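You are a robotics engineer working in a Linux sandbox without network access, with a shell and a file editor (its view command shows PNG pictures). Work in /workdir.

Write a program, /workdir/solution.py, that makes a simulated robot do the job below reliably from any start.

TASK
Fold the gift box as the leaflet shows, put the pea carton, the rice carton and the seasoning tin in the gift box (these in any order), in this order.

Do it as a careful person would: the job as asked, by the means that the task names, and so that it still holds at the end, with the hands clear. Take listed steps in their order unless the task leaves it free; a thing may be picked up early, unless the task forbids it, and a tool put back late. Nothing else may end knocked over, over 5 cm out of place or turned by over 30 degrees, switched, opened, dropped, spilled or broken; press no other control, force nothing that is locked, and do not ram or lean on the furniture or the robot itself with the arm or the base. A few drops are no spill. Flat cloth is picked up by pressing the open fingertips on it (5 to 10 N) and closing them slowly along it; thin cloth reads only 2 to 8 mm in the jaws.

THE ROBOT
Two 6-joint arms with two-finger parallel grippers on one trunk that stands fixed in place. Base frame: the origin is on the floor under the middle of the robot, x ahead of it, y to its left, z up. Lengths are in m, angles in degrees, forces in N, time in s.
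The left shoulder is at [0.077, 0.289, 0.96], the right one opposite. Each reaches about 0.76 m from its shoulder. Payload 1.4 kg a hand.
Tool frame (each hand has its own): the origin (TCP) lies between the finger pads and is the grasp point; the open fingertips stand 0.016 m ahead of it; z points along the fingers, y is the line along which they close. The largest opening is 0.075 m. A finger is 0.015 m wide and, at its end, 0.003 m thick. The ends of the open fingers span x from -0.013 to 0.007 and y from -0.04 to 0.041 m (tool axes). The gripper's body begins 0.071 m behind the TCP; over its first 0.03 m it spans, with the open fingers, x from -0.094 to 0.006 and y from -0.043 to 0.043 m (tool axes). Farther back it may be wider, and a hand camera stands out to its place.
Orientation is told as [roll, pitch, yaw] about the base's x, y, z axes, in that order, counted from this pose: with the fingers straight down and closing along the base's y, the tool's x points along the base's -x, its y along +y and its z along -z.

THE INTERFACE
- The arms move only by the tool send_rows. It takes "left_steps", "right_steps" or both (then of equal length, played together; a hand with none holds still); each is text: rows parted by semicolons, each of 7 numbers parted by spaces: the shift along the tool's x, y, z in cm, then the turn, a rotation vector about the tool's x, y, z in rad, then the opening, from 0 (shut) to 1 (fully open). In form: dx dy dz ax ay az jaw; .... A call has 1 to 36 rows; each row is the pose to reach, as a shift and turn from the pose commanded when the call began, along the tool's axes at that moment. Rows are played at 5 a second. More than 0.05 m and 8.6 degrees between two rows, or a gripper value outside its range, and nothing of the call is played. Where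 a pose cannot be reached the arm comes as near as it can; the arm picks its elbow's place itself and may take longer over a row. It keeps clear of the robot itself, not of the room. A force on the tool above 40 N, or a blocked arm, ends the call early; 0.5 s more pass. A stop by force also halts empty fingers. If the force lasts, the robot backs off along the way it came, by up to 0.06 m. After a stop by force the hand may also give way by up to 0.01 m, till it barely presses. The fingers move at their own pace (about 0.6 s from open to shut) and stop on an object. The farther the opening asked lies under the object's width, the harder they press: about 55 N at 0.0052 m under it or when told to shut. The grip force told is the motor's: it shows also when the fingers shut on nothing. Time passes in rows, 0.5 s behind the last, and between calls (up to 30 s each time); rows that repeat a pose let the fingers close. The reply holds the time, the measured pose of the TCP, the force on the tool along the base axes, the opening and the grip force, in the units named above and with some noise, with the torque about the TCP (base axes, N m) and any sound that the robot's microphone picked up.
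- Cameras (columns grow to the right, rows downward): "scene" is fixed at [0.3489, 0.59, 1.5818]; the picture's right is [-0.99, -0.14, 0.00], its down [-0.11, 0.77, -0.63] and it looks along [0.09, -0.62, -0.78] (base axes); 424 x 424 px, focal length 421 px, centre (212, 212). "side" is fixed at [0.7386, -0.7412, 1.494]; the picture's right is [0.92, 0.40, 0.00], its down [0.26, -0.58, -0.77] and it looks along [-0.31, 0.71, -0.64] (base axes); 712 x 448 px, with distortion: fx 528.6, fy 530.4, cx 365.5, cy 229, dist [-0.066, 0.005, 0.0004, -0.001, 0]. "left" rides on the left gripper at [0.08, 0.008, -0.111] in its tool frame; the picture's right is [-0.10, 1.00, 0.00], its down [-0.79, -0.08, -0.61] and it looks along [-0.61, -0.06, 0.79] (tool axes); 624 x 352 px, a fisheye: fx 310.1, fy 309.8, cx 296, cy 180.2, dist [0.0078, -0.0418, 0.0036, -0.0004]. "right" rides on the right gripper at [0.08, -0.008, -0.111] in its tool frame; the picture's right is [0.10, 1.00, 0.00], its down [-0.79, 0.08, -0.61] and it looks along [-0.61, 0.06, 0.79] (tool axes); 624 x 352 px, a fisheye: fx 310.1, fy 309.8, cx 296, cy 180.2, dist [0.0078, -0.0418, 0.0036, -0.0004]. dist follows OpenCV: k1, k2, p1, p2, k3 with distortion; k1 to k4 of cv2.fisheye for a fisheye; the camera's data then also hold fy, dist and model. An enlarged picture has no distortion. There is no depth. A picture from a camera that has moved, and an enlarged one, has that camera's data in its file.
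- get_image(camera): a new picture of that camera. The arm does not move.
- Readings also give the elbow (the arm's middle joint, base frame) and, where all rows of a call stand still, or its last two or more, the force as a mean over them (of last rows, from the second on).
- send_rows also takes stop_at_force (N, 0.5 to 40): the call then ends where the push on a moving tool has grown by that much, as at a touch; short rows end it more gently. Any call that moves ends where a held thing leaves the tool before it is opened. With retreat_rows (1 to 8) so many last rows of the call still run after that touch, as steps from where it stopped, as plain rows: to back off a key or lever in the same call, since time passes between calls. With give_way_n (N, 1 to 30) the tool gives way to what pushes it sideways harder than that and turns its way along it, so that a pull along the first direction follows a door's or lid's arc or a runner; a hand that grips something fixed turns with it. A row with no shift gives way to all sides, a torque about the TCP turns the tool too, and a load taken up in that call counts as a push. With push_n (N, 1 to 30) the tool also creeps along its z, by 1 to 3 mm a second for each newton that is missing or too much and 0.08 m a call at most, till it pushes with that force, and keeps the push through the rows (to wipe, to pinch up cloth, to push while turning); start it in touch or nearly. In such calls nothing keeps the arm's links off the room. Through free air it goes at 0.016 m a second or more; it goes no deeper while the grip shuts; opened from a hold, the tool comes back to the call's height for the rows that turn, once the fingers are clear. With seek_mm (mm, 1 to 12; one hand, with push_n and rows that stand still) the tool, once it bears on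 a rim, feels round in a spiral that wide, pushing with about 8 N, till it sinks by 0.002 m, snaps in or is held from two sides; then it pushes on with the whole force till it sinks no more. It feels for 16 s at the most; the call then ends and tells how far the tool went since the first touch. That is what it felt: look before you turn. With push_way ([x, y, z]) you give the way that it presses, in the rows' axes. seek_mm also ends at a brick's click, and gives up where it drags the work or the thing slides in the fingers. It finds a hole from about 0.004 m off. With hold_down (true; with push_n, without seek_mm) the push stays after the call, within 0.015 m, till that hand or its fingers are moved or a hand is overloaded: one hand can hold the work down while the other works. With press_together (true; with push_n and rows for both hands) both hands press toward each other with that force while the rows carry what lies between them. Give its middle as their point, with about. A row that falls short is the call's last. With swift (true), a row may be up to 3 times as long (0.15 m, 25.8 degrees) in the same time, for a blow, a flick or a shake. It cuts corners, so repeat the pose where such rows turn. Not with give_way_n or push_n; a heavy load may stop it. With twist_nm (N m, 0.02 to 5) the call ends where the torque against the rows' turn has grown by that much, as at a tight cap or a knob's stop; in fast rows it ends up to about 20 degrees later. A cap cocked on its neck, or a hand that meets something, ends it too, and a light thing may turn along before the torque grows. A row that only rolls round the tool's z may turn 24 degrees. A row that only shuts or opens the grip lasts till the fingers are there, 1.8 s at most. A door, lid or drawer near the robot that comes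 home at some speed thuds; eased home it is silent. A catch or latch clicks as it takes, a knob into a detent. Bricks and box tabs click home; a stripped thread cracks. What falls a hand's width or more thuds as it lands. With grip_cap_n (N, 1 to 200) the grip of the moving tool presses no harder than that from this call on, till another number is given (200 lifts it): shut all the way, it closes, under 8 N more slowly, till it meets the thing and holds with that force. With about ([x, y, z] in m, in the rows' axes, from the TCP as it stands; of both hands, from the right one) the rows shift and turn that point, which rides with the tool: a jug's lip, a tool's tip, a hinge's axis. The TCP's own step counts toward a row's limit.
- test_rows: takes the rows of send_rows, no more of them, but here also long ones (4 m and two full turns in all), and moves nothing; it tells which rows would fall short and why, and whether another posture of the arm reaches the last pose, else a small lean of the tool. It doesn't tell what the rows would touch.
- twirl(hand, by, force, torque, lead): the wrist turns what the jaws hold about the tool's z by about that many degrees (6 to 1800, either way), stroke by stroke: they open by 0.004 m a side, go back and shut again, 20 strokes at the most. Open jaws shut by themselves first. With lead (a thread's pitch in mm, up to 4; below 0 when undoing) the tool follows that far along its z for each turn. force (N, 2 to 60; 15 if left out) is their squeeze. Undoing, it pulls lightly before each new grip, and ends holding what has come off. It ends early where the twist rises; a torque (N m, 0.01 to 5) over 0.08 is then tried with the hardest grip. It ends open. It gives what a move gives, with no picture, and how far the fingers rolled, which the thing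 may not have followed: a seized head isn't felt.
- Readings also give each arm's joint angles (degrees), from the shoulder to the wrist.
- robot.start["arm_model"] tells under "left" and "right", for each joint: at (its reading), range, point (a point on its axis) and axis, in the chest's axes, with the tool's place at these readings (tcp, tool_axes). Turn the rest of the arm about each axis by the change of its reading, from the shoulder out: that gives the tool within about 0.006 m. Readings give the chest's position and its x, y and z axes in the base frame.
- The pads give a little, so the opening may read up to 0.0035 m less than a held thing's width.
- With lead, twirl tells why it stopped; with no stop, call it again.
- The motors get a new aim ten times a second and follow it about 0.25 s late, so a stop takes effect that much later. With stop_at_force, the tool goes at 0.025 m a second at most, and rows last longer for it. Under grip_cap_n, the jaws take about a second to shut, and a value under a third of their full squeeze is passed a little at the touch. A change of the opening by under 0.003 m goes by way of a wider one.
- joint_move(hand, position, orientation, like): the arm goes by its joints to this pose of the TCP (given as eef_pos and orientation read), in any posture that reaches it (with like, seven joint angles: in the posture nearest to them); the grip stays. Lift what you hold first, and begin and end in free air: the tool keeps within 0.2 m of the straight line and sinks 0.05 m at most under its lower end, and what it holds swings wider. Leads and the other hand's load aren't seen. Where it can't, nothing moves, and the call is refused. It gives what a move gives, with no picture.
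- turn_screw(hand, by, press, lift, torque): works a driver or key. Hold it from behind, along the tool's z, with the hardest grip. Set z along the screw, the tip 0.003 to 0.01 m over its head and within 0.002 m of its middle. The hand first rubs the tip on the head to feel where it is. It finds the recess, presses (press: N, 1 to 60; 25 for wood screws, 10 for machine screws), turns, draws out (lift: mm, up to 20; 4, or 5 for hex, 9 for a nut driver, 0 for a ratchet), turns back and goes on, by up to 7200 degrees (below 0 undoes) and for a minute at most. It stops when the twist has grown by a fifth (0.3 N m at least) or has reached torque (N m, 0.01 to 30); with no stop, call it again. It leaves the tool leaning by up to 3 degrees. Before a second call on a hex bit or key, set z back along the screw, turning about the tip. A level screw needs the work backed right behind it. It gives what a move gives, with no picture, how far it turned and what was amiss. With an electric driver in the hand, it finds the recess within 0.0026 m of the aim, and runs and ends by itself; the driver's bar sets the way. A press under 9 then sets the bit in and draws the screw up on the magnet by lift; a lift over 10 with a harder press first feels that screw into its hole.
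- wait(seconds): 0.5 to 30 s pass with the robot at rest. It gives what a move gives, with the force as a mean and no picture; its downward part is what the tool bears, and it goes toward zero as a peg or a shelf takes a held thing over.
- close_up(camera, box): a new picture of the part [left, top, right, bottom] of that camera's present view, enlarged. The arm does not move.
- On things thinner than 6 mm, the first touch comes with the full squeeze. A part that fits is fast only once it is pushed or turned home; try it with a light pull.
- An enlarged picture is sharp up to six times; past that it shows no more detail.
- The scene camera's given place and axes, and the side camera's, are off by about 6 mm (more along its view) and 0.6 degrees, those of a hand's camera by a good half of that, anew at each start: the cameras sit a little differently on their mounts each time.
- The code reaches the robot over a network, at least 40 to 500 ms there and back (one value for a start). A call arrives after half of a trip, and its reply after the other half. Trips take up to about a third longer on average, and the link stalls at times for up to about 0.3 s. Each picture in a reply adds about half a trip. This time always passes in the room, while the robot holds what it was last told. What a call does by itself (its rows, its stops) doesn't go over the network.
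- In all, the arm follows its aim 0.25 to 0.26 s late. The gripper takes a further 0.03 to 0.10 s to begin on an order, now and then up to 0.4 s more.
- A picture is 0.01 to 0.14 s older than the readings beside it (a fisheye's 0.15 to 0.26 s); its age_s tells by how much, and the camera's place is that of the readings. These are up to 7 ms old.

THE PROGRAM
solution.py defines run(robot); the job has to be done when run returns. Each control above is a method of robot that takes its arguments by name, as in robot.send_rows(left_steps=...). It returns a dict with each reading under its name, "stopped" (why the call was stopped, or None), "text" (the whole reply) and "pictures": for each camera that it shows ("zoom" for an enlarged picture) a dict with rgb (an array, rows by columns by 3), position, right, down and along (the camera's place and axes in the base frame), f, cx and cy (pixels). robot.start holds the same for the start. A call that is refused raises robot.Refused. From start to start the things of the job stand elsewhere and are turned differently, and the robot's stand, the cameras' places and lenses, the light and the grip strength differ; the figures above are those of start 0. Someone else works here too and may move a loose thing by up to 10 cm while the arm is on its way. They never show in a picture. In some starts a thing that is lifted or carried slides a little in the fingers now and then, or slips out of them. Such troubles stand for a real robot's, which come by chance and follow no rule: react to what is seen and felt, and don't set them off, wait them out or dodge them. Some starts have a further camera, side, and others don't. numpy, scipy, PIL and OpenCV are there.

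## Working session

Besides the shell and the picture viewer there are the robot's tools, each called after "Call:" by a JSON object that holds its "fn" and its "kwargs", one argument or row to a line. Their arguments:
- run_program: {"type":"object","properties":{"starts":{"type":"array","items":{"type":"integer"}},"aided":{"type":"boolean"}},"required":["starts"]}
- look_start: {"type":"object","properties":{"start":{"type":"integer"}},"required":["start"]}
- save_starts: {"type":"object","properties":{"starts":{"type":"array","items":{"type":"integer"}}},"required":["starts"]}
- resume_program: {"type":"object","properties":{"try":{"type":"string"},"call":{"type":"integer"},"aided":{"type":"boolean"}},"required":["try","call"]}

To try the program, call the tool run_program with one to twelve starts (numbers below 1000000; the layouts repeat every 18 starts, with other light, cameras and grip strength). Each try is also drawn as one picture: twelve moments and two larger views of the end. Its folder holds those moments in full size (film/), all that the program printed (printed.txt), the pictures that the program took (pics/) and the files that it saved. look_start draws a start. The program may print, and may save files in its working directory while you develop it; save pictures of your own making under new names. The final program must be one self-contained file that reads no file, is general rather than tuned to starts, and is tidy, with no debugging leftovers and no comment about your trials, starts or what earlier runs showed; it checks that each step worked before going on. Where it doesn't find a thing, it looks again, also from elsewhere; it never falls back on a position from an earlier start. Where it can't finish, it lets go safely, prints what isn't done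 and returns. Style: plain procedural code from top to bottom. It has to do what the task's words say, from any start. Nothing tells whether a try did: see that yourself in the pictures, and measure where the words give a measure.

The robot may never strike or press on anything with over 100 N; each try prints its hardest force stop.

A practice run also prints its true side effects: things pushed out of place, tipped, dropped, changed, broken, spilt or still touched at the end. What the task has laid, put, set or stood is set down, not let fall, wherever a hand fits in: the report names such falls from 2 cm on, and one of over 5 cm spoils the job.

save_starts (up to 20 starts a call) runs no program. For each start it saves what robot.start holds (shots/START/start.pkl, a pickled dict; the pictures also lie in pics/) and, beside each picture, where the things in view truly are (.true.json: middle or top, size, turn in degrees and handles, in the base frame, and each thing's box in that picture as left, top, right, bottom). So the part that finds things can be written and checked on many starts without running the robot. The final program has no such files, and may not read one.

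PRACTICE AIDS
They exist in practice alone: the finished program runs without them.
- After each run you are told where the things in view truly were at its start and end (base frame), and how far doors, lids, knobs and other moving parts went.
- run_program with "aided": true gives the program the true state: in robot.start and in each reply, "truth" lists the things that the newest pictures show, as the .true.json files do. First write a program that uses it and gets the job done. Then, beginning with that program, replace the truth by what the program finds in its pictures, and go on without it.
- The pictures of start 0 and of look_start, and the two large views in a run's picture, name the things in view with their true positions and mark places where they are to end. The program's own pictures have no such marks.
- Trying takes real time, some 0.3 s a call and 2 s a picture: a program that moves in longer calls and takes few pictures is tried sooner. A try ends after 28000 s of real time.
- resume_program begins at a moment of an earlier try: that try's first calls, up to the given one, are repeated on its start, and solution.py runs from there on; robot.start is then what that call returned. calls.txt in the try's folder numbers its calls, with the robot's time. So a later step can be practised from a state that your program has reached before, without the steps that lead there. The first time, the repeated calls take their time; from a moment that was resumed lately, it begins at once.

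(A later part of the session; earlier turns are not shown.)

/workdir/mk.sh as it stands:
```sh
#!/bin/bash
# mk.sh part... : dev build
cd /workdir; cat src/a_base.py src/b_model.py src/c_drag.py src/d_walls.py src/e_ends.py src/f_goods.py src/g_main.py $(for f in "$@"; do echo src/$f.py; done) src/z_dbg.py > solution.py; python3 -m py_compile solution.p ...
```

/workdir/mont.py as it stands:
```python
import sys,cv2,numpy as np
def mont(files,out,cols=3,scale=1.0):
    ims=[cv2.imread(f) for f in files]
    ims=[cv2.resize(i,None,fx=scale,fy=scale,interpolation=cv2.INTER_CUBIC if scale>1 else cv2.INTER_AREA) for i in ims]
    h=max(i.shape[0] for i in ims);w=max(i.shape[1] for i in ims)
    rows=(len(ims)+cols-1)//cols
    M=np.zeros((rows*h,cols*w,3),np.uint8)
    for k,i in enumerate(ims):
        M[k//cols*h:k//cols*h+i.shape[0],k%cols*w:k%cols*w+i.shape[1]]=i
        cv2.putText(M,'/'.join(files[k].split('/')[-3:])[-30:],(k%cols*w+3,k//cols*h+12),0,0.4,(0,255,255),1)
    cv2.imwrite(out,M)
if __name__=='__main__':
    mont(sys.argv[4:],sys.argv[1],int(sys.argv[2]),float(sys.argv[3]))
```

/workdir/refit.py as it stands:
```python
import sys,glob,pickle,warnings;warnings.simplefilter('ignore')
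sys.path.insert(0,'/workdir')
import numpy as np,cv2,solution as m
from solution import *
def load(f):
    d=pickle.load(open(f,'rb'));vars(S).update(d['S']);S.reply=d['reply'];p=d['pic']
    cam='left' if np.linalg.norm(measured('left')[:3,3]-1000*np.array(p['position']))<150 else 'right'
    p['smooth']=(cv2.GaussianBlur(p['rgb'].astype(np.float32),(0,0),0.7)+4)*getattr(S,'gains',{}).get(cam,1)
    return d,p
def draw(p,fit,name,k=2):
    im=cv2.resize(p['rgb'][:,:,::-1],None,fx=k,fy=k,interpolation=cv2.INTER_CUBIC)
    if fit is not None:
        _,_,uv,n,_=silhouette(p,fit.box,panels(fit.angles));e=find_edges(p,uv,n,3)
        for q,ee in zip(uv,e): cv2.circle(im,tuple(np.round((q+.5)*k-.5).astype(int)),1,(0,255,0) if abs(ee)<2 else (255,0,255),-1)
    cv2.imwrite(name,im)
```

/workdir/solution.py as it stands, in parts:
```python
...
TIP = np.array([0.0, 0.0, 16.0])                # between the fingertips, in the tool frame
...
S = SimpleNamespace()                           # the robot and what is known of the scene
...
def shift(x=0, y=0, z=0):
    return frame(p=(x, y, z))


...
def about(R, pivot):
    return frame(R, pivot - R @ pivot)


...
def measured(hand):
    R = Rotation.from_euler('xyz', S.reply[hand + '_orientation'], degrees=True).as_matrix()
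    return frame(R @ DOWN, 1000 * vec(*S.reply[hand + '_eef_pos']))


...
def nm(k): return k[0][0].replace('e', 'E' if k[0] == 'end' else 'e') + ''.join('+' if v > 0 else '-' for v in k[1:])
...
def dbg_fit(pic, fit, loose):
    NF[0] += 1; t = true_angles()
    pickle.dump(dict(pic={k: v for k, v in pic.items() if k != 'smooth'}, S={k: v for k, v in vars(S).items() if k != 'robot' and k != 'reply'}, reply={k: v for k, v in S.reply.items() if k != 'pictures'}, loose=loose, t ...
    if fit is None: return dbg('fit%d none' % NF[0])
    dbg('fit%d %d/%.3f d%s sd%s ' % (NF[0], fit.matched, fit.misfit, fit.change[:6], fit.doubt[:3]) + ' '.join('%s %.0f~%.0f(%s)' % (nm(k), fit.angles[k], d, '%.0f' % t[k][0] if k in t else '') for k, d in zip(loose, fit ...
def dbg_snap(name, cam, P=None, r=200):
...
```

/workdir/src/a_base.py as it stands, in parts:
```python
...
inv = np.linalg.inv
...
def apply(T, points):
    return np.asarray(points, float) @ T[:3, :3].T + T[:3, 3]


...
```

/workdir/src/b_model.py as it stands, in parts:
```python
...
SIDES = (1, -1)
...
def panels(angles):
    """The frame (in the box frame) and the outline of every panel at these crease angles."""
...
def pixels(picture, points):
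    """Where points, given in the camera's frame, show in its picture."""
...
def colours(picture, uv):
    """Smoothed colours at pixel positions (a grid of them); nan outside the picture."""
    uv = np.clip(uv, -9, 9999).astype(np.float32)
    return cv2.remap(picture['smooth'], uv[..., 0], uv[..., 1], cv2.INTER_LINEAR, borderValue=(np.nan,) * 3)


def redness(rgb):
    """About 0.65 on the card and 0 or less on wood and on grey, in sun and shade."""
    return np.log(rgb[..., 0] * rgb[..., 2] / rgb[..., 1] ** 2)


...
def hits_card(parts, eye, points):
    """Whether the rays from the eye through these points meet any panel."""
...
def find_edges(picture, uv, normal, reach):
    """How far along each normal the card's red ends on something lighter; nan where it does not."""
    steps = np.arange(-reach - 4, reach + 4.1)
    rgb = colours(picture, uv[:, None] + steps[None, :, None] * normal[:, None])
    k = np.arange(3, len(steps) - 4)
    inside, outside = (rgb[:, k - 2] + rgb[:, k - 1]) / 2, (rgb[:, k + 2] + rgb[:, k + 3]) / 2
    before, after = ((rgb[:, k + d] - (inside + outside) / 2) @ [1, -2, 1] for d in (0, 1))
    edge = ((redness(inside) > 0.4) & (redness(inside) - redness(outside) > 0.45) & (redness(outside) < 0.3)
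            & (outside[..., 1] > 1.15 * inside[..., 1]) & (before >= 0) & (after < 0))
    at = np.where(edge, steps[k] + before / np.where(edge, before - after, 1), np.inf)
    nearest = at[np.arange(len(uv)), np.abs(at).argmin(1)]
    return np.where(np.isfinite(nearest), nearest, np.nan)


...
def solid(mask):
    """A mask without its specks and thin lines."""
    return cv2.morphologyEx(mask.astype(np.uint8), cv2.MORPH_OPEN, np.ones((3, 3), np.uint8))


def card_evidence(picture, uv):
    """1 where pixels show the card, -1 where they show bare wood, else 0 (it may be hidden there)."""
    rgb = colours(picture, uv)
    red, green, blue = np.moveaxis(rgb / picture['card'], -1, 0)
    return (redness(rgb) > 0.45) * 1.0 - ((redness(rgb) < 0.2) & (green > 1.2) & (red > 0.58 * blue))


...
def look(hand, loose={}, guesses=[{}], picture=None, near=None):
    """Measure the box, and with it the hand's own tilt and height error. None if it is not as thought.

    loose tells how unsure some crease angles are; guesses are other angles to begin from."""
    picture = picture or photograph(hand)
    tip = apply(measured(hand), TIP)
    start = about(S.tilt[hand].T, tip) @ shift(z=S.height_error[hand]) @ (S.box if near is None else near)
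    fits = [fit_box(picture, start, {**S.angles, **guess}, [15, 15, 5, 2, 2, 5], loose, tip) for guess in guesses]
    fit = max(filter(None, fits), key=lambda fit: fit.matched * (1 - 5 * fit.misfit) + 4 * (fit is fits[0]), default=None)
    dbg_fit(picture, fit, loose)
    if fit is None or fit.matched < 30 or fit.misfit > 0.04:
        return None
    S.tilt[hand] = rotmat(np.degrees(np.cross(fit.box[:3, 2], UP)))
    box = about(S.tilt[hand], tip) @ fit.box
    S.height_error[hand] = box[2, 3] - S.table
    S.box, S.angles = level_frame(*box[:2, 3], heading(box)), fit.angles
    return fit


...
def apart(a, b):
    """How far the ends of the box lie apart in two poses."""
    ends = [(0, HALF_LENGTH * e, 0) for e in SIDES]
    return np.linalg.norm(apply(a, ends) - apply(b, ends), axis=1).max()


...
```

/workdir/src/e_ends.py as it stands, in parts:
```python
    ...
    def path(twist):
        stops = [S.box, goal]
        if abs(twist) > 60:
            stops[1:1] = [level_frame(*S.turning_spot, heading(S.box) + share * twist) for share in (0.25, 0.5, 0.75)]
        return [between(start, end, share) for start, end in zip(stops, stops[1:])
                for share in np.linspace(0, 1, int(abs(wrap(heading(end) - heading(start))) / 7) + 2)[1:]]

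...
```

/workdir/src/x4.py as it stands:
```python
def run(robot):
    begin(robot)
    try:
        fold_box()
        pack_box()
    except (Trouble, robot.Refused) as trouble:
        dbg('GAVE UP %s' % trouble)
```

View /workdir/v.png

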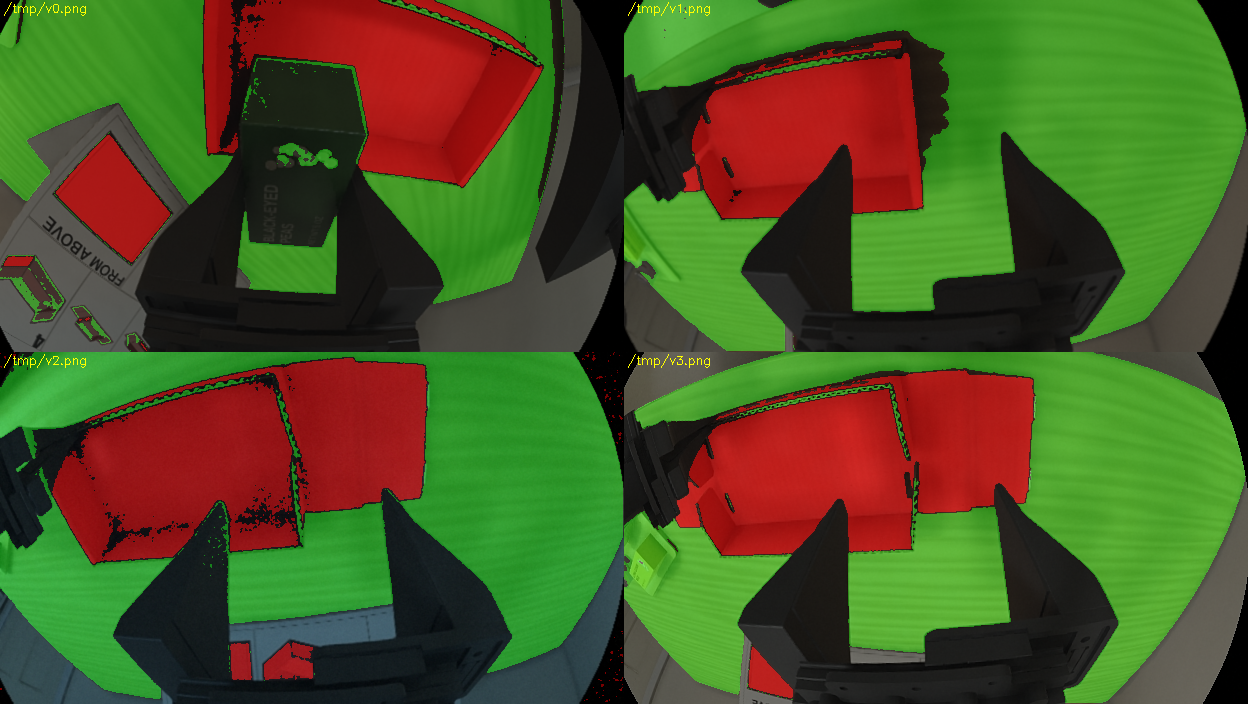

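```bash
cd /workdir; cat > ev.py <<'E'
import sys; sys.path.insert(0,'/workdir')
from refit import *
out=[]
for f in sys.argv[2:]:
    d,p=load('runs/'+f+'.pkl'); n='/tmp/v%d.png'%len(out); fit=d['fit']
    H,W=p['rgb'].shape[:2]; uv=np.dstack(np.meshgrid(np.arange(W),np.arange(H))).astype(np.float32)
    e=card_evidence(p,uv); im=p['rgb'][:,:,::-1].copy()//2; im[e==1]+=np.uint8([0,0,120]); im[e==-1]+=np.uint8([0,100,0])
    view = inv(p['pose']) @ fit.box; parts=panels(fit.angles)
    x, y = np.meshgrid(np.arange(-140, 141, 4), np.arange(-240, 241, 4)); ground = np.dstack([x, y, 0 * x]); uv=pixels(p, apply(view, ground))
    shown = card_evidence(p, uv); covered = hits_card(parts, inv(view)[:3, 3], ground.reshape(-1, 3)).reshape(x.shape)
    bad=solid(shown == np.where(covered, -1, 1))>0
    for q in uv[bad]: cv2.circle(im,tuple(q.astype(int)),1,(255,255,255),-1)
    for q in np.vstack([uv[0],uv[-1],uv[:,0],uv[:,-1]]): cv2.circle(im,tuple(q.astype(int)),1,(255,0,0),-1)
    cv2.imwrite(n,im); out.append(n); print(f,bad.sum(),fit.misfit)
import subprocess; subprocess.run(['python3','mont.py',sys.argv[1],'2','1']+out)
E
python3 ev.py v.png 048_start14/fit049 048_start11/fit043 048_start4/fit042 048_start11/fit045
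```

```text
048_start14/fit049 129 0.04513184584178499
048_start11/fit043 61 0.019545017622556872
048_start4/fit042 151 0.043340987370838115
048_start11/fit045 0 0.0
```

View /workdir/v.png

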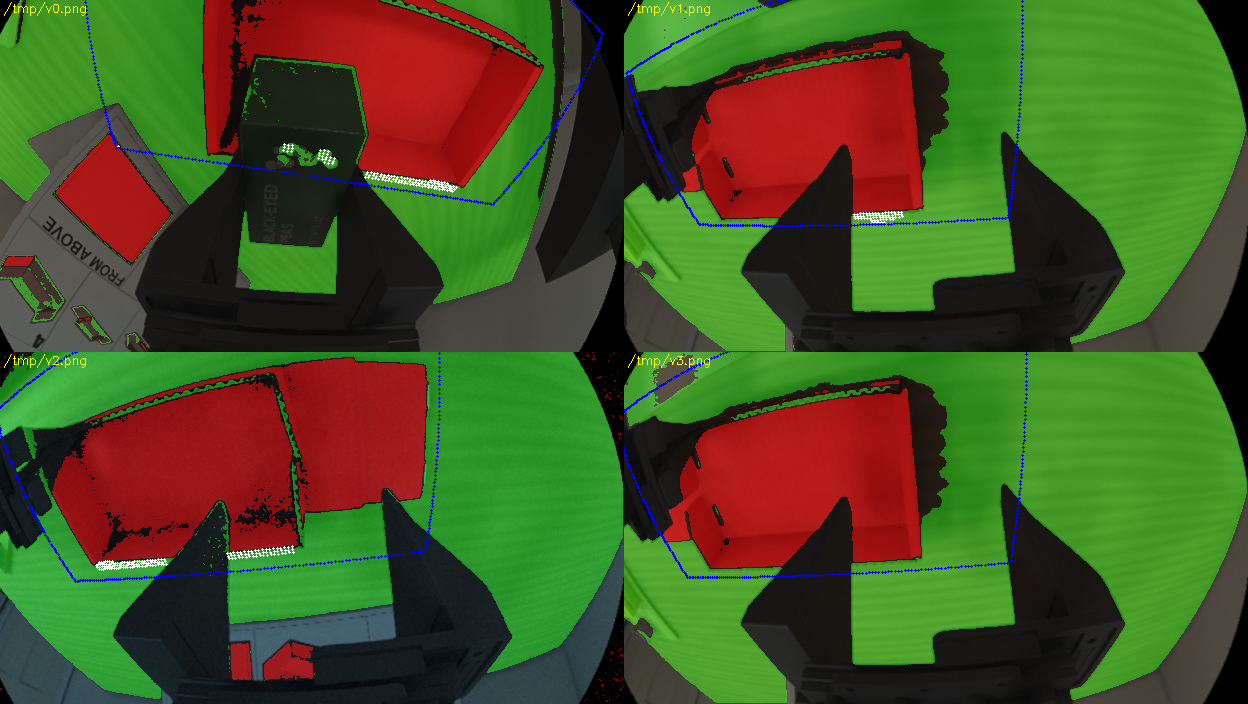

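```bash
cd /workdir; cp -r src src_ctx6
cat > harness.py <<'E'
import sys,os; sys.path.insert(0,'/workdir')
from refit import *
import solution as m
from multiprocessing import Pool
m.dbg_fit=lambda *a:None
folds=[(k,1) for k in('end','top','inner')]
shapes=[dict(zip(folds,a)) for a in((0,0,0),(0,60,5),(45,10,5),(50,45,55),(90,87,93))]
def one(f):
    d,p=load(f); loose=d['loose']; t={k:v[0] for k,v in d['truth'].items()}
    if KIND=='end':
        if ('end',1) not in loose: return
        if S.angles['end',-1]>75:
            for s in SIDES: S.angles['wall',s]=89
        guesses=shapes
    elif KIND=='hold':
        if loose!={('wall',1):5,('wall',-1):5}: return
        guesses=[{}]
    elif KIND=='ear':
        if loose.get(('wall',1))!=2 or loose.get(('wall',-1))!=2: return
        ears=[('ear',s,1) for s in SIDES]; guesses=[{}]+[{e:a} for e in ears for a in(75,0) if abs(a-S.angles[e])>30]
    elif KIND=='wall':
        if 8 not in loose.values(): return
        k=[k for k in loose if loose[k]==8][0]; guesses=[{k:a} for a in (20,5,35)] if t[k]<45 else [{k:a} for a in (85,55,25)]
    else:
        if loose: return
        guesses=[{}]
    hand='left' if np.linalg.norm(measured('left')[:3,3]-1000*np.array(p['position']))<150 else 'right'
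    tip=apply(measured(hand),TIP); start=about(S.tilt[hand].T,tip)@shift(z=S.height_error[hand])@S.box
    fit=look(hand,loose,guesses,p)
    s=f[5:-4]+' '
    if fit is None: return s+'NONE '+' '.join('%s %.0f'%(nm(k),t.get(k,999)) for k in loose)
    return s+'%d/%.3f d%s '%(fit.matched,fit.misfit,fit.change[:6].round(0))+' '.join('%s %.0f(%.0f)'%(nm(k),fit.angles[k],t.get(k,999)) for k in loose)
KIND=sys.argv[1]
files=sorted(sum([glob.glob('runs/%s/fit*.pkl'%r) for r in sys.argv[2:]],[]))
with Pool(2) as P:
    for s in P.map(one,files):
        if s: print(s.replace('. ',' ').replace('  ',' ').replace('  ',' '))
E
python3 harness.py end '048*' > /tmp/h0; python3 - <<'E'
p='/workdir/src/b_model.py'; s=open(p).read()
s=s.replace("""    steps = np.arange(-reach - 4, reach + 4.1)
    rgb = colours(picture, uv[:, None] + steps[None, :, None] * normal[:, None])
    k = np.arange(3, len(steps) - 4)
""","""    steps = np.arange(-reach - 4, reach + 12.1)
    rgb = colours(picture, uv[:, None] + steps[None, :, None] * normal[:, None])
    k = np.arange(3, len(steps) - 12)
    goes_on = np.any([redness(rgb[:, k + d] + rgb[:, k + d + 1]) > 0.35 for d in (6, 8, 10)], 0)
""")
s=s.replace("(before >= 0) & (after < 0))","(before >= 0) & (after < 0) & ~goes_on)")
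open(p,'w').write(s)
E
./mk.sh x4; python3 harness.py end '048*' > /tmp/h1; paste -d'\n' /tmp/h0 /tmp/h1 | cut -c5-
```

```text
start1/fit035 146/0.000 d[ 1 -4 5 0 0 2.] E+ -1(0) t+ 0(0) i+ 1(-0)
start1/fit035 146/0.000 d[ 1 -4 5 0 0 2.] E+ -1(0) t+ 0(0) i+ 1(-0)
start1/fit037 141/0.000 d[ 5 -14 -1 0 -2 -0.] E+ 45(49) t+ 14(17) i+ 9(1)
start1/fit037 141/0.000 d[ 5 -14 -1 0 -2 -0.] E+ 45(49) t+ 14(17) i+ 9(1)
start1/fit039 137/0.000 d[ 5 -16 -1 -0 -0 -0.] E+ 47(50) t+ 14(17) i+ 9(1)
start1/fit039 135/0.000 d[ 5 -16 -1 -0 -0 0.] E+ 47(50) t+ 14(17) i+ 9(1)
start11/fit040 112/0.000 d[-1 -0 5 0 -0 1.] E+ -0(0) t+ -1(0) i+ -0(-0)
start11/fit040 111/0.000 d[-1 -0 5 0 -0 1.] E+ -0(0) t+ -1(0) i+ -0(-0)
start11/fit042 105/0.000 d[-3 -1 -2 0 0 -0.] E+ 47(49) t+ 11(19) i+ 7(1)
start11/fit042 103/0.000 d[-3 -1 -3 0 0 -0.] E+ 47(49) t+ 12(19) i+ 7(1)
start11/fit043 91/0.020 d[ 26 -32 -11 2 1 -0.] E+ 56(89) t+ 46(88) i+ 55(92)
start11/fit043 77/0.000 d[ 9 1 -1 -1 -0 -1.] E+ 90(89) t+ 87(88) i+ 93(92)
start11/fit044 121/0.027 d[-10 -0 1 -1 1 -1.] E+ 52(89) t+ 45(88) i+ 55(92)
start11/fit044 111/0.008 d[-11 31 0 -2 -0 -1.] E+ 86(89) t+ 87(88) i+ 93(92)
start11/fit045 96/0.000 d[ 6 -25 -3 -0 0 -1.] E+ 60(89) t+ 49(90) i+ 58(90)
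start11/fit045 72/0.000 d[ 7 -27 -2 0 0 -1.] E+ 59(89) t+ 47(90) i+ 57(90)
start11/fit046 98/0.015 d[-2 5 1 -2 -0 -2.] E+ 88(89) t+ 87(90) i+ 93(89)
start11/fit046 99/0.016 d[-2 5 1 -2 -0 -2.] E+ 88(89) t+ 87(90) i+ 93(89)
start11/fit050 160/0.000 d[ 0 4 10 1 -1 0.] E+ 2(0) t+ 3(1) i+ 3(1)
start11/fit050 160/0.000 d[ 0 4 10 1 -1 0.] E+ 2(0) t+ 3(1) i+ 3(1)
start11/fit052 157/0.000 d[-2 4 4 1 -1 -0.] E+ 0(0) t+ 59(64) i+ 5(5)
start11/fit052 157/0.000 d[-2 4 4 1 -1 -0.] E+ 0(0) t+ 59(64) i+ 5(5)
start11/fit054 153/0.000 d[-2 2 5 -0 -1 -0.] E+ -1(0) t+ 60(65) i+ 5(5)
start11/fit054 153/0.000 d[-2 2 5 -0 -1 -0.] E+ -1(0) t+ 60(65) i+ 5(5)
start14/fit033 125/0.000 d[-1 -2 1 0 0 0.] E+ -0(0) t+ -1(0) i+ -0(0)
start14/fit033 127/0.000 d[-1 -2 -0 -0 0 0.] E+ 0(0) t+ -1(0) i+ -0(0)
start14/fit034 92/0.000 d[ 0 1 -2 -0 -0 -0.] E+ 89(90) t+ 87(86) i+ 93(93)
start14/fit034 92/0.000 d[ 0 2 -1 -0 -0 -0.] E+ 90(90) t+ 87(86) i+ 93(93)
start14/fit038 166/0.000 d[-1 14 3 1 -1 3.] E+ 1(0) t+ 1(1) i+ 1(1)
start14/fit038 166/0.000 d[-1 14 3 1 -1 3.] E+ 1(0) t+ 1(1) i+ 1(1)
start14/fit039 128/0.000 d[ 2 1 -1 -0 -0 -1.] E+ 90(89) t+ 87(88) i+ 93(91)
start14/fit039 128/0.000 d[ 2 1 -1 -0 -0 -1.] E+ 90(89) t+ 87(88) i+ 93(91)
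start3/fit034 130/0.004 d[-1 -8 4 3 2 1.] E+ -2(0) t+ 0(0) i+ 1(-0)
start3/fit034 129/0.004 d[-0 -8 4 3 2 1.] E+ -2(0) t+ 0(0) i+ 0(-0)
start3/fit036 117/0.000 d[-2 0 -4 0 -1 -3.] E+ 47(49) t+ 10(13) i+ 5(1)
start3/fit036 118/0.000 d[-2 1 -4 0 -1 -3.] E+ 47(49) t+ 10(13) i+ 5(1)
start3/fit038 127/0.000 d[-5 1 -3 -1 -1 -3.] E+ 47(50) t+ 11(13) i+ 6(1)
start3/fit038 128/0.000 d[-5 1 -4 -0 -1 -3.] E+ 47(50) t+ 11(13) i+ 6(1)
start4/fit033 124/0.003 d[10 -4 4 0 -0 5.] E+ -1(0) t+ -0(-0) i+ 0(-0)
start4/fit033 123/0.003 d[ 9 -4 4 0 -0 5.] E+ -1(0) t+ -0(-0) i+ 0(-0)
start4/fit035 114/0.007 d[-1 2 -2 0 0 3.] E+ 48(49) t+ 12(19) i+ 7(1)
start4/fit035 115/0.007 d[-1 2 -2 0 0 3.] E+ 48(49) t+ 12(19) i+ 7(1)
start4/fit037 123/0.013 d[ -0 -3 -11 0 -2 2.] E+ 46(51) t+ 12(19) i+ 6(1)
start4/fit037 114/0.007 d[-3 -1 1 0 0 2.] E+ 49(51) t+ 12(19) i+ 7(1)
start4/fit038 90/0.003 d[ 6 4 1 -2 -1 2.] E+ 88(89) t+ 87(91) i+ 93(88)
start4/fit038 90/0.003 d[ 6 4 1 -2 -1 2.] E+ 88(89) t+ 87(91) i+ 93(88)
start4/fit042 158/0.000 d[-5 7 2 0 -0 3.] E+ 4(0) t+ 1(1) i+ 2(1)
start4/fit042 156/0.000 d[-5 7 2 0 -0 3.] E+ 4(0) t+ 1(1) i+ 2(1)
start4/fit043 155/0.000 d[-4 9 4 1 -1 3.] E+ 6(0) t+ 3(1) i+ 3(1)
start4/fit043 154/0.000 d[-4 9 4 1 -0 3.] E+ 6(0) t+ 3(1) i+ 3(1)
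start4/fit044 152/0.000 d[-3 9 4 1 -0 3.] E+ 6(0) t+ 3(1) i+ 3(1)
start4/fit044 149/0.000 d[-3 9 4 1 -0 3.] E+ 6(0) t+ 4(1) i+ 3(1)
start4/fit045 155/0.000 d[-3 9 5 1 -0 3.] E+ 7(0) t+ 3(1) i+ 3(1)
start4/fit045 151/0.000 d[-4 9 4 1 -0 3.] E+ 7(0) t+ 3(1) i+ 3(1)
start4/fit046 155/0.000 d[-9 16 8 -0 -2 3.] E+ 3(0) t+ 1(1) i+ 1(1)
start4/fit046 155/0.000 d[-8 17 8 -0 -2 3.] E+ 3(0) t+ 1(1) i+ 1(1)
start4/fit047 161/0.000 d[-8 13 2 0 -1 2.] E+ 3(0) t+ 2(1) i+ 2(1)
start4/fit047 161/0.000 d[-8 14 2 0 -1 2.] E+ 3(0) t+ 2(1) i+ 2(1)
start4/fit049 148/0.000 d[-5 8 3 1 1 3.] E+ 3(0) t+ 1(-0) i+ 1(-0)
start4/fit049 149/0.000 d[-5 8 3 1 1 3.] E+ 3(0) t+ 1(-0) i+ 1(-0)
start4/fit050 153/0.003 d[-5 9 4 2 1 3.] E+ 5(0) t+ 3(-0) i+ 3(-0)
start4/fit050 155/0.003 d[-5 9 4 2 1 3.] E+ 5(0) t+ 3(-0) i+ 3(-0)
start4/fit051 152/0.000 d[-5 11 4 2 1 3.] E+ 5(0) t+ 3(-0) i+ 2(-0)
start4/fit051 151/0.000 d[-4 10 4 2 1 3.] E+ 5(0) t+ 3(-0) i+ 3(-0)
start4/fit052 155/0.003 d[-5 10 4 2 1 3.] E+ 5(0) t+ 3(-0) i+ 3(-0)
start4/fit052 154/0.003 d[-5 10 4 2 1 3.] E+ 5(0) t+ 3(-0) i+ 3(-0)
start4/fit053 132/0.000 d[-11 19 9 0 0 2.] E+ 3(0) t+ 2(-0) i+ 2(-0)
start4/fit053 132/0.000 d[-11 19 8 0 0 2.] E+ 3(0) t+ 2(-0) i+ 2(-0)
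start4/fit055 152/0.000 d[-6 2 1 -0 1 3.] E+ 3(0) t+ 1(-0) i+ 1(-0)
start4/fit055 153/0.000 d[-6 2 2 -0 1 3.] E+ 3(0) t+ 1(-0) i+ 2(-0)
start4/fit056 161/0.000 d[-5 7 4 1 1 3.] E+ 4(0) t+ 3(-0) i+ 3(-0)
start4/fit056 160/0.000 d[-4 7 5 1 1 3.] E+ 4(0) t+ 3(-0) i+ 3(-0)
start4/fit057 161/0.000 d[-4 8 4 1 1 3.] E+ 4(0) t+ 3(-0) i+ 3(-0)
start4/fit057 161/0.000 d[-4 7 5 1 1 3.] E+ 4(0) t+ 4(-0) i+ 3(-0)
start4/fit058 159/0.000 d[-4 7 4 1 1 3.] E+ 4(0) t+ 3(-0) i+ 3(-0)
start4/fit058 160/0.000 d[-4 7 4 1 1 3.] E+ 4(0) t+ 4(-0) i+ 3(-0)
start4/fit059 136/0.000 d[-10 12 8 -0 1 2.] E+ 3(0) t+ 3(-0) i+ 3(-0)
start4/fit059 135/0.000 d[-9 12 8 -0 1 2.] E+ 5(0) t+ 3(-0) i+ 3(-0)
start4/fit060 137/0.000 d[-8 11 3 0 0 2.] E+ 2(0) t+ 3(-0) i+ 3(-0)
start4/fit060 138/0.000 d[-8 12 3 0 0 2.] E+ 2(0) t+ 3(-0) i+ 3(-0)
start4/fit061 136/0.000 d[-5 9 -2 0 1 2.] E+ 4(0) t+ 3(-0) i+ 2(-0)
start4/fit061 135/0.000 d[-6 9 -2 0 1 2.] E+ 4(0) t+ 2(-0) i+ 2(-0)
start4/fit062 145/0.000 d[-6 11 3 0 1 2.] E+ 3(0) t+ 3(-0) i+ 3(-0)
start4/fit062 145/0.000 d[-6 11 3 0 1 2.] E+ 3(0) t+ 3(-0) i+ 3(-0)
start7/fit036 154/0.000 d[ 5 -5 9 0 0 4.] E+ -1(0) t+ 0(0) i+ 0(-0)
start7/fit036 154/0.000 d[ 5 -5 9 0 0 4.] E+ -1(0) t+ 0(0) i+ 0(-0)
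start7/fit038 186/0.000 d[-5 -2 -6 0 -0 -1.] E+ 47(49) t+ 10(15) i+ 5(1)
start7/fit038 188/0.000 d[-5 -2 -6 0 -0 -1.] E+ 47(49) t+ 10(15) i+ 5(1)
start7/fit040 174/0.000 d[-7 -3 -3 -1 -1 -1.] E+ 49(50) t+ 12(17) i+ 7(1)
start7/fit040 175/0.000 d[-7 -3 -3 -1 -1 -1.] E+ 49(50) t+ 12(17) i+ 7(1)
```

```bash
cd /workdir; python3 - <<'E'
p='/workdir/src/b_model.py'; s=open(p).read()
s=s.replace("""    fit = max(filter(None, fits), key=lambda fit: fit.matched * (1 - 5 * fit.misfit) + 4 * (fit is fits[0]), default=None)
""","""    merit = lambda fit: fit.matched * (1 - 5 * fit.misfit) + 4 * (fit is fits[0]) - 0.05 * apart(fit.box, start) ** 2
    fit = max(filter(None, fits), key=merit, default=None)
""")
open(p,'w').write(s)
E
./mk.sh x4; python3 harness.py end '048_start11' | cut -c5-; python3 harness.py wall '048*' | cut -c5- | awk '{printf "%s%s", $0, (NR%2?"   |   ":"\n")}'; echo; python3 harness.py hold '048*' | cut -c5- | awk '{printf "%s%s", $0, (NR%2?"   |   ":"\n")}'
```

```text
start11/fit040 111/0.000 d[-1 -0 5 0 -0 1.] E+ -0(0) t+ -1(0) i+ -0(-0)
start11/fit042 103/0.000 d[-3 -1 -3 0 0 -0.] E+ 47(49) t+ 12(19) i+ 7(1)
start11/fit043 77/0.000 d[ 9 1 -1 -1 -0 -1.] E+ 90(89) t+ 87(88) i+ 93(92)
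start11/fit044 108/0.029 d[-11 -1 1 -1 1 -1.] E+ 50(89) t+ 45(88) i+ 56(92)
start11/fit045 68/0.020 d[ 8 -0 -3 -1 0 -1.] E+ 90(89) t+ 87(90) i+ 93(90)
start11/fit046 99/0.016 d[-2 5 1 -2 -0 -2.] E+ 88(89) t+ 87(90) i+ 93(89)
start11/fit050 160/0.000 d[ 0 4 10 1 -1 0.] E+ 2(0) t+ 3(1) i+ 3(1)
start11/fit052 157/0.000 d[-2 4 4 1 -1 -0.] E+ 0(0) t+ 59(64) i+ 5(5)
start11/fit054 153/0.000 d[-2 2 5 -0 -1 -0.] E+ -1(0) t+ 60(65) i+ 5(5)
start1/fit016 116/0.000 d[ 2 2 -0 -0 0 0.] w+ 3(0) w- -0(-0)   |   start1/fit017 114/0.000 d[-3 2 1 0 -0 -1.] w+ 19(20) w- 0(0)
start1/fit018 107/0.000 d[-2 4 3 -1 1 1.] w+ 89(88) w- 0(1)   |   start1/fit019 106/0.000 d[-3 3 -1 -1 -1 0.] w- 6(1) w+ 90(88)
start1/fit020 86/0.000 d[-2 -5 3 -1 -0 1.] w- 21(22) w+ 90(88)   |   start1/fit021 91/0.000 d[ 5 -4 0 1 0 1.] w- 80(80) w+ 89(88)
start11/fit014 119/0.000 d[ 1 -7 1 2 0 1.] w+ 4(-0) w- -0(0)   |   start11/fit017 115/0.000 d[ 0 -11 2 3 -1 1.] w+ 10(16) w- 0(0)
start11/fit020 116/0.000 d[ -1 -12 3 3 -0 1.] w+ 15(22) w- 1(0)   |   start11/fit021 112/0.000 d[ 0 -2 -1 0 -0 -0.] w+ 91(91) w- 0(0)
start11/fit024 113/0.000 d[-1 -0 -1 -1 0 1.] w- 5(0) w+ 92(89)   |   start11/fit025 94/0.000 d[-0 -3 4 -1 0 -1.] w- 18(20) w+ 92(89)
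start11/fit026 105/0.000 d[-3 -3 1 1 -0 -1.] w- 80(79) w+ 91(89)   |   start14/fit012 127/0.000 d[ 0 -3 -0 0 0 0.] w+ 2(-0) w- -0(0)
start14/fit013 126/0.000 d[ 1 -2 3 0 0 0.] w+ 19(21) w- 0(0)   |   start14/fit014 112/0.000 d[ 1 -8 1 -0 -1 1.] w+ 91(92) w- 0(1)
start14/fit017 107/0.000 d[ 2 7 -0 -1 -0 0.] w- 4(1) w+ 92(90)   |   start14/fit018 90/0.000 d[ 0 -2 4 -0 -0 -0.] w- 20(23) w+ 92(90)
start14/fit019 100/0.000 d[-8 -7 0 -0 0 0.] w- 79(80) w+ 91(90)   |   start3/fit014 131/0.000 d[ 3 -2 -2 0 0 0.] w+ 2(0) w- -0(-0)
start3/fit015 113/0.000 d[ 1 -3 -1 1 -0 0.] w+ 11(4) w- -0(0)   |   start3/fit016 113/0.000 d[ 5 7 1 -0 0 -1.] w+ 21(22) w- -0(0)
start3/fit017 125/0.000 d[-6 6 2 0 0 1.] w+ 89(88) w- -0(1)   |   start3/fit018 108/0.000 d[-3 6 -1 -0 1 0.] w- 6(1) w+ 89(88)
start3/fit019 87/0.000 d[ 1 -1 3 -0 0 -0.] w- 20(21) w+ 88(88)   |   start3/fit020 112/0.000 d[-0 7 0 -0 -1 1.] w- 82(82) w+ 89(88)
start4/fit013 115/0.000 d[ 8 -9 -1 0 0 2.] w+ 3(-0) w- -0(0)   |   start4/fit014 120/0.000 d[ 2 2 3 3 0 -3.] w+ 2(0) w- -0(0)
start4/fit015 118/0.000 d[ 1 0 4 1 -0 0.] w+ 17(19) w- -0(0)   |   start4/fit016 108/0.000 d[-2 -2 -1 -3 1 -1.] w+ 91(90) w- 0(1)
start4/fit017 103/0.000 d[-1 0 -3 -2 -1 -0.] w- 4(1) w+ 92(90)   |   start4/fit018 95/0.000 d[ 2 -5 4 -2 -2 0.] w- 17(20) w+ 91(90)
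start4/fit019 84/0.000 d[-5 -6 -1 2 1 0.] w- 80(79) w+ 90(90)   |   start7/fit017 132/0.000 d[-2 -2 -1 1 -0 1.] w+ 4(0) w- -0(-0)
start7/fit018 112/0.000 d[-2 5 5 3 -0 -3.] w+ 19(19) w- 1(0)   |   start7/fit019 122/0.000 d[-0 7 -1 -1 1 -0.] w+ 89(86) w- 1(1)
start7/fit020 112/0.000 d[ 0 3 -3 -2 -0 -0.] w- 5(1) w+ 89(86)   |   start7/fit021 88/0.000 d[ 3 -5 4 -2 -1 -0.] w- 18(20) w+ 89(86)
start7/fit022 100/0.000 d[-3 -3 1 2 1 0.] w- 80(79) w+ 88(86)   |   
start1/fit023 100/0.000 d[-2 2 0 0 -0 -0.] w+ 80(80) w- 90(88)   |   start1/fit024 119/0.000 d[ 5 12 1 1 0 2.] w+ 83(81) w- 87(88)
start1/fit029 102/0.000 d[-2 -0 1 -1 -2 1.] w+ 90(89) w- 82(81)   |   start1/fit030 126/0.000 d[ 3 17 -1 1 -2 2.] w+ 90(89) w- 81(81)
start1/fit036 104/0.000 d[-6 17 0 1 -1 1.] w+ 91(87) w- 84(82)   |   start1/fit038 108/0.000 d[-4 18 0 -0 -1 0.] w+ 91(86) w- 83(82)
start11/fit022 115/0.000 d[ 1 -1 -1 1 -0 0.] w+ 92(91) w- 0(0)   |   start11/fit028 108/0.000 d[ 2 -1 -2 0 -0 -0.] w+ 77(79) w- 91(89)
start11/fit029 124/0.022 d[ 12 -14 -1 -1 0 0.] w+ 78(80) w- 90(89)   |   start11/fit034 97/0.000 d[ 3 -3 0 1 1 1.] w+ 89(90) w- 81(80)
start11/fit035 160/0.000 d[ 5 -14 2 0 0 1.] w+ 89(90) w- 82(80)   |   start11/fit041 140/0.000 d[ 7 -2 2 0 -0 -1.] w+ 87(88) w- 83(81)
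start11/fit048 104/0.000 d[-7 9 1 0 -0 1.] w+ 81(88) w- 86(86)   |   start11/fit049 126/0.000 d[ 5 -5 0 0 1 -0.] w+ 83(88) w- 89(88)
start11/fit051 124/0.000 d[ 9 -10 1 -0 -0 -2.] w+ 84(88) w- 91(89)   |   start11/fit053 119/0.000 d[ 8 3 1 -0 0 -2.] w+ 84(88) w- 91(89)
start14/fit015 121/0.000 d[-0 -2 0 0 0 -0.] w+ 93(92) w- 0(1)   |   start14/fit021 103/0.000 d[ 2 -1 -1 -0 0 -0.] w+ 78(80) w- 91(90)
start14/fit022 120/0.025 d[13 -8 4 -2 -1 -2.] w+ 79(81) w- 91(90)   |   start14/fit027 97/0.000 d[-2 -8 -1 -1 1 -0.] w+ 89(90) w- 80(81)
start14/fit028 148/0.000 d[15 -7 2 -0 -1 -2.] w+ 89(90) w- 82(81)   |   start14/fit036 100/0.000 d[-3 -2 -0 -1 -1 0.] w+ 86(88) w- 90(90)
start14/fit037 111/0.000 d[32 -9 1 1 0 -1.] w+ 88(88) w- 92(90)   |   start14/fit046 96/0.000 d[-4 -7 2 -1 1 -1.] w+ 86(86) w- 90(88)
start3/fit022 105/0.000 d[-1 2 -1 0 -0 0.] w+ 81(82) w- 90(88)   |   start3/fit023 143/0.000 d[-8 16 7 1 0 6.] w+ 82(83) w- 88(88)
start3/fit028 100/0.000 d[ 5 -10 -3 -0 -0 0.] w+ 91(91) w- 85(83)   |   start3/fit029 138/0.004 d[ 1 15 1 1 -1 6.] w+ 90(90) w- 84(84)
start3/fit035 117/0.004 d[1 2 2 1 0 2.] w+ 84(82) w- 85(84)   |   start3/fit037 124/0.000 d[ 5 1 -0 -0 0 2.] w+ 84(82) w- 85(84)
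start4/fit021 97/0.000 d[-1 5 -2 0 -0 -1.] w+ 78(79) w- 90(90)   |   start4/fit022 127/0.000 d[ 13 -21 3 -1 0 -2.] w+ 78(80) w- 93(90)
start4/fit027 98/0.000 d[12 -3 -2 1 1 5.] w+ 92(92) w- 80(80)   |   start4/fit028 156/0.000 d[ 8 -12 -0 -0 0 -1.] w+ 91(91) w- 83(81)
start4/fit034 134/0.000 d[ 4 -2 2 -0 0 -5.] w+ 84(85) w- 83(81)   |   start4/fit036 134/0.000 d[ 9 -5 0 -0 0 -3.] w+ 83(84) w- 83(81)
start4/fit040 101/0.000 d[-6 -3 1 -0 2 -7.] w+ 85(87) w- 85(86)   |   start4/fit041 135/0.009 d[ 4 -11 1 0 0 -3.] w+ 84(92) w- 88(86)
start4/fit048 127/0.029 d[ 20 -25 0 -0 -0 -1.] w+ 83(91) w- 91(88)   |   start4/fit054 122/0.020 d[ 16 -20 1 -0 -0 -3.] w+ 82(91) w- 91(88)
start7/fit024 96/0.000 d[ 4 1 -2 0 0 -0.] w+ 79(79) w- 88(86)   |   start7/fit025 149/0.000 d[ 9 -8 3 -2 1 2.] w+ 79(80) w- 88(86)
start7/fit030 99/0.000 d[ 6 -4 -1 -0 0 4.] w+ 90(90) w- 81(80)   |   start7/fit031 157/0.000 d[ 0 -12 -0 0 -0 2.] w+ 89(90) w- 81(80)
start7/fit037 133/0.000 d[ 2 -2 1 -0 -0 -1.] w+ 82(82) w- 82(80)   |   start7/fit039 139/0.000 d[ 9 -2 -0 0 -0 -0.] w+ 81(82) w- 82(80)
```

```bash
cd /workdir; for s in 1 7 3 11 4 14; do echo "== $s"; n=$(grep -n SAVE runs/048_start$s/log.txt | sed -n 3p | cut -d: -f1); head -$n runs/048_start$s/log.txt | awk '$2=="pinch"{printf "P%s ",$1} $2=="drag"{d++} $2=="land2"&&d{d=0} $2=="over"{printf "W%s ",$1} $2=="ear"&&$3=="over"{printf "e%s ",$1} $2=="ear"&&$3!="over"{printf "g "} $2=="carry"{printf "C%s ",$1} $2=="TROUBLE"{printf "\n[%s]\n",substr($0,1,100)} $2=="SAVE"{printf "S%s ",$1} $1=="!!"{printf "\n%s\n",substr($0,1,100)} $2=="leaned"{printf "L "} $2=="refused"{printf "R "}'; echo; done
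```

```text
== 1

   !! ['stopped in row 5 (left hand): the force on the tool passed its limit at 40 N (the readings a
P74 W95 P124 L W145 S160 C160 g e211 g e240 S248 C255 g e312 g e340 S348 
== 7
P57 L W76 P105 W123 S138 C138 g e186 g e214 S221 C227 g e279 g e306 S314 
== 3

[  17 TROUBLE raise_wall: the left hand did not come down where it should | l tip [  90.7 -124.   -11]
P81 P101 W124 P155 W176 S192 C192 g e245 g e276 S284 C291 g e348 g e378 S387 
== 11
P61 P94 L W129 C145 P174 W194 S209 C209 g e259 g e288 S297 C303 g e358 g e386 S394 
== 4
P54 P73 L W92 P120 W139 S154 C154 g e202 g e229 S237 C243 g e295 g e323 S331 
== 14
P46 L W66 C83 P113 W133 S148 C148 g e199 g e228 S237 C243 g e298 g e327 S335 
```

```bash
cd /workdir; python3 vf.py v.png 048_start4/fit048 048_start11/fit048 048_start11/fit029 048_start14/fit046; sed -n 1,12p runs/048_start3/log.txt | cut -c1-200; grep -B8 -A6 '!!' runs/048_start1/log.txt | head -20 | cut -c1-150
```

```text
048_start4/fit048 [333.2 245.7] 86.11365629427841 (array([350. , 216.1, 738.5]), np.float64(85.01295397717587))
048_start11/fit048 [366.1 211.3] -97.1935478149199 (array([352.1, 218.2, 731.1]), np.float64(-96.37900230766934))
048_start11/fit029 [345. 235.] 88.0 (array([355.9, 219. , 736.3]), np.float64(88.2490339518525))
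048_start14/fit046 [378.3 237.3] 88.97039498693165 (array([380.6, 225.3, 742.1]), np.float64(88.28270524816669))
   0 mount left [ 1.   2.3 -2.6] [ 0.1  0.7 -0.2 -0.7]
   0 fit1 180/0.000 d[ 3.  -4.1  1.7  0.3 -2.9 -3.8] sd[1.  2.4 1.3] 
   3 fit2 145/0.000 d[-10.    6.5  -1.2   1.3  -0.1   0.3] sd[3.3 2.6 1. ] 
   3 edge 230 leaflet 660 blank 231 567
   3 good3 seas match 0.00
   5 good4 seas match 0.96 at [ 506.9 -194.8  764.4] yaw 15 err [12.9  2.2 -7.6] -18
   5 good5 pea  match 0.98 at [ 400.6 -119.6  769.7] yaw -236 err [ 5.6  3.4 -2.3] 1
   5 good6 rice match 0.86 at [474.3 -71.  767.3] yaw -238 err [ 9.3  6.  -4.7] -1
   7 bench [345. 235.]
   9 fit7 124/0.000 d[21.1 -3.  11.9  0.1 -2.7 -0. ] sd[1.5 1.9 1.5] 
  17 land2 | l tip [  90.7 -124.   -11.2] lean 0.6 F [ 2. -0. 14.] o75.0 g0 | box [391, 289, 742] h118 t0 
  17 TROUBLE raise_wall: the left hand did not come down where it should | l tip [  90.7 -124.   -11.2] lean 0.6 F [ 2. -0. 14.] o75.0 g0 | r tip [-325.5 -498.6  203.7] lean -0.4 F [1. 0. 0.] o75.0 g0
   5 good4 rice match 0.97 at [ 554.7 -233.4  770. ] yaw 86 err [21.7  6.6 -2. ] 4
   5 good5 pea  match 0.98 at [ 471.4 -224.2  763.6] yaw 84 err [21.4  4.8 -8.4] 2
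   5 good6 seas match 0.65 at [644.3 -87.8 773.2] yaw 11 err [169.3 261.2   1.2] 19
   6 good7 seas match 0.94 at [ 499.6 -358.4  758.6] yaw 5 err [ 24.6  -9.4 -13.4] 13
   8 bench [345. 235.]
  10 fit8 105/0.000 d[ 3.2 -6.4  2.9  0.1 -0.4 -1.2] sd[1.9 1.6 1.6] 
  17 land2 | l tip [ -96.8 -125.7    2.2] lean -0.3 F [-1.  1. 16.] o74.6 g0 | box [365, 141, 742] h128 t0 
  18 drag | l tip [-107.3 -128.     2.7] lean -0.2 F [-6. -4. 15.] o74.6 g0 | box [364, 167, 742] h130 t0 
   !! ['stopped in row 5 (left hand): the force on the tool passed its limit at 40 N (the readings are from after the stop); the commanded']
  20 drag | l tip [-123.6 -132.6    4.7] lean 0.0 F [ 0. -1.  2.] o74.9 g0 | box [363, 196, 742] h135 t0 
  24 fit9 133/0.000 d[ 31.5   5.7  -2.    0.4   0.3 -17.5] sd[2.6 2.  0.6] 
  25 fit10 145/0.000 d[ 6.7 -2.6  1.3  0.  -0.2 -1.5] sd[2.7 1.4 0.6] 
  27 fit11 110/0.016 d[ 0.1 -3.2  0.1 -0.5  0.4  0.7] sd[1.6 1.9 1.5] 
  34 land2 | l tip [  93.5 -126.9   -0. ] lean 0.8 F [-4.  6. 15.] o74.6 g0 | box [363, 196, 742] h135 t0 
  35 drag | l tip [  91.6 -129.8    2.9] lean 0.7 F [-3. -8. 16.] o74.6 g0 | box [341, 239, 742] h143 t0 
```

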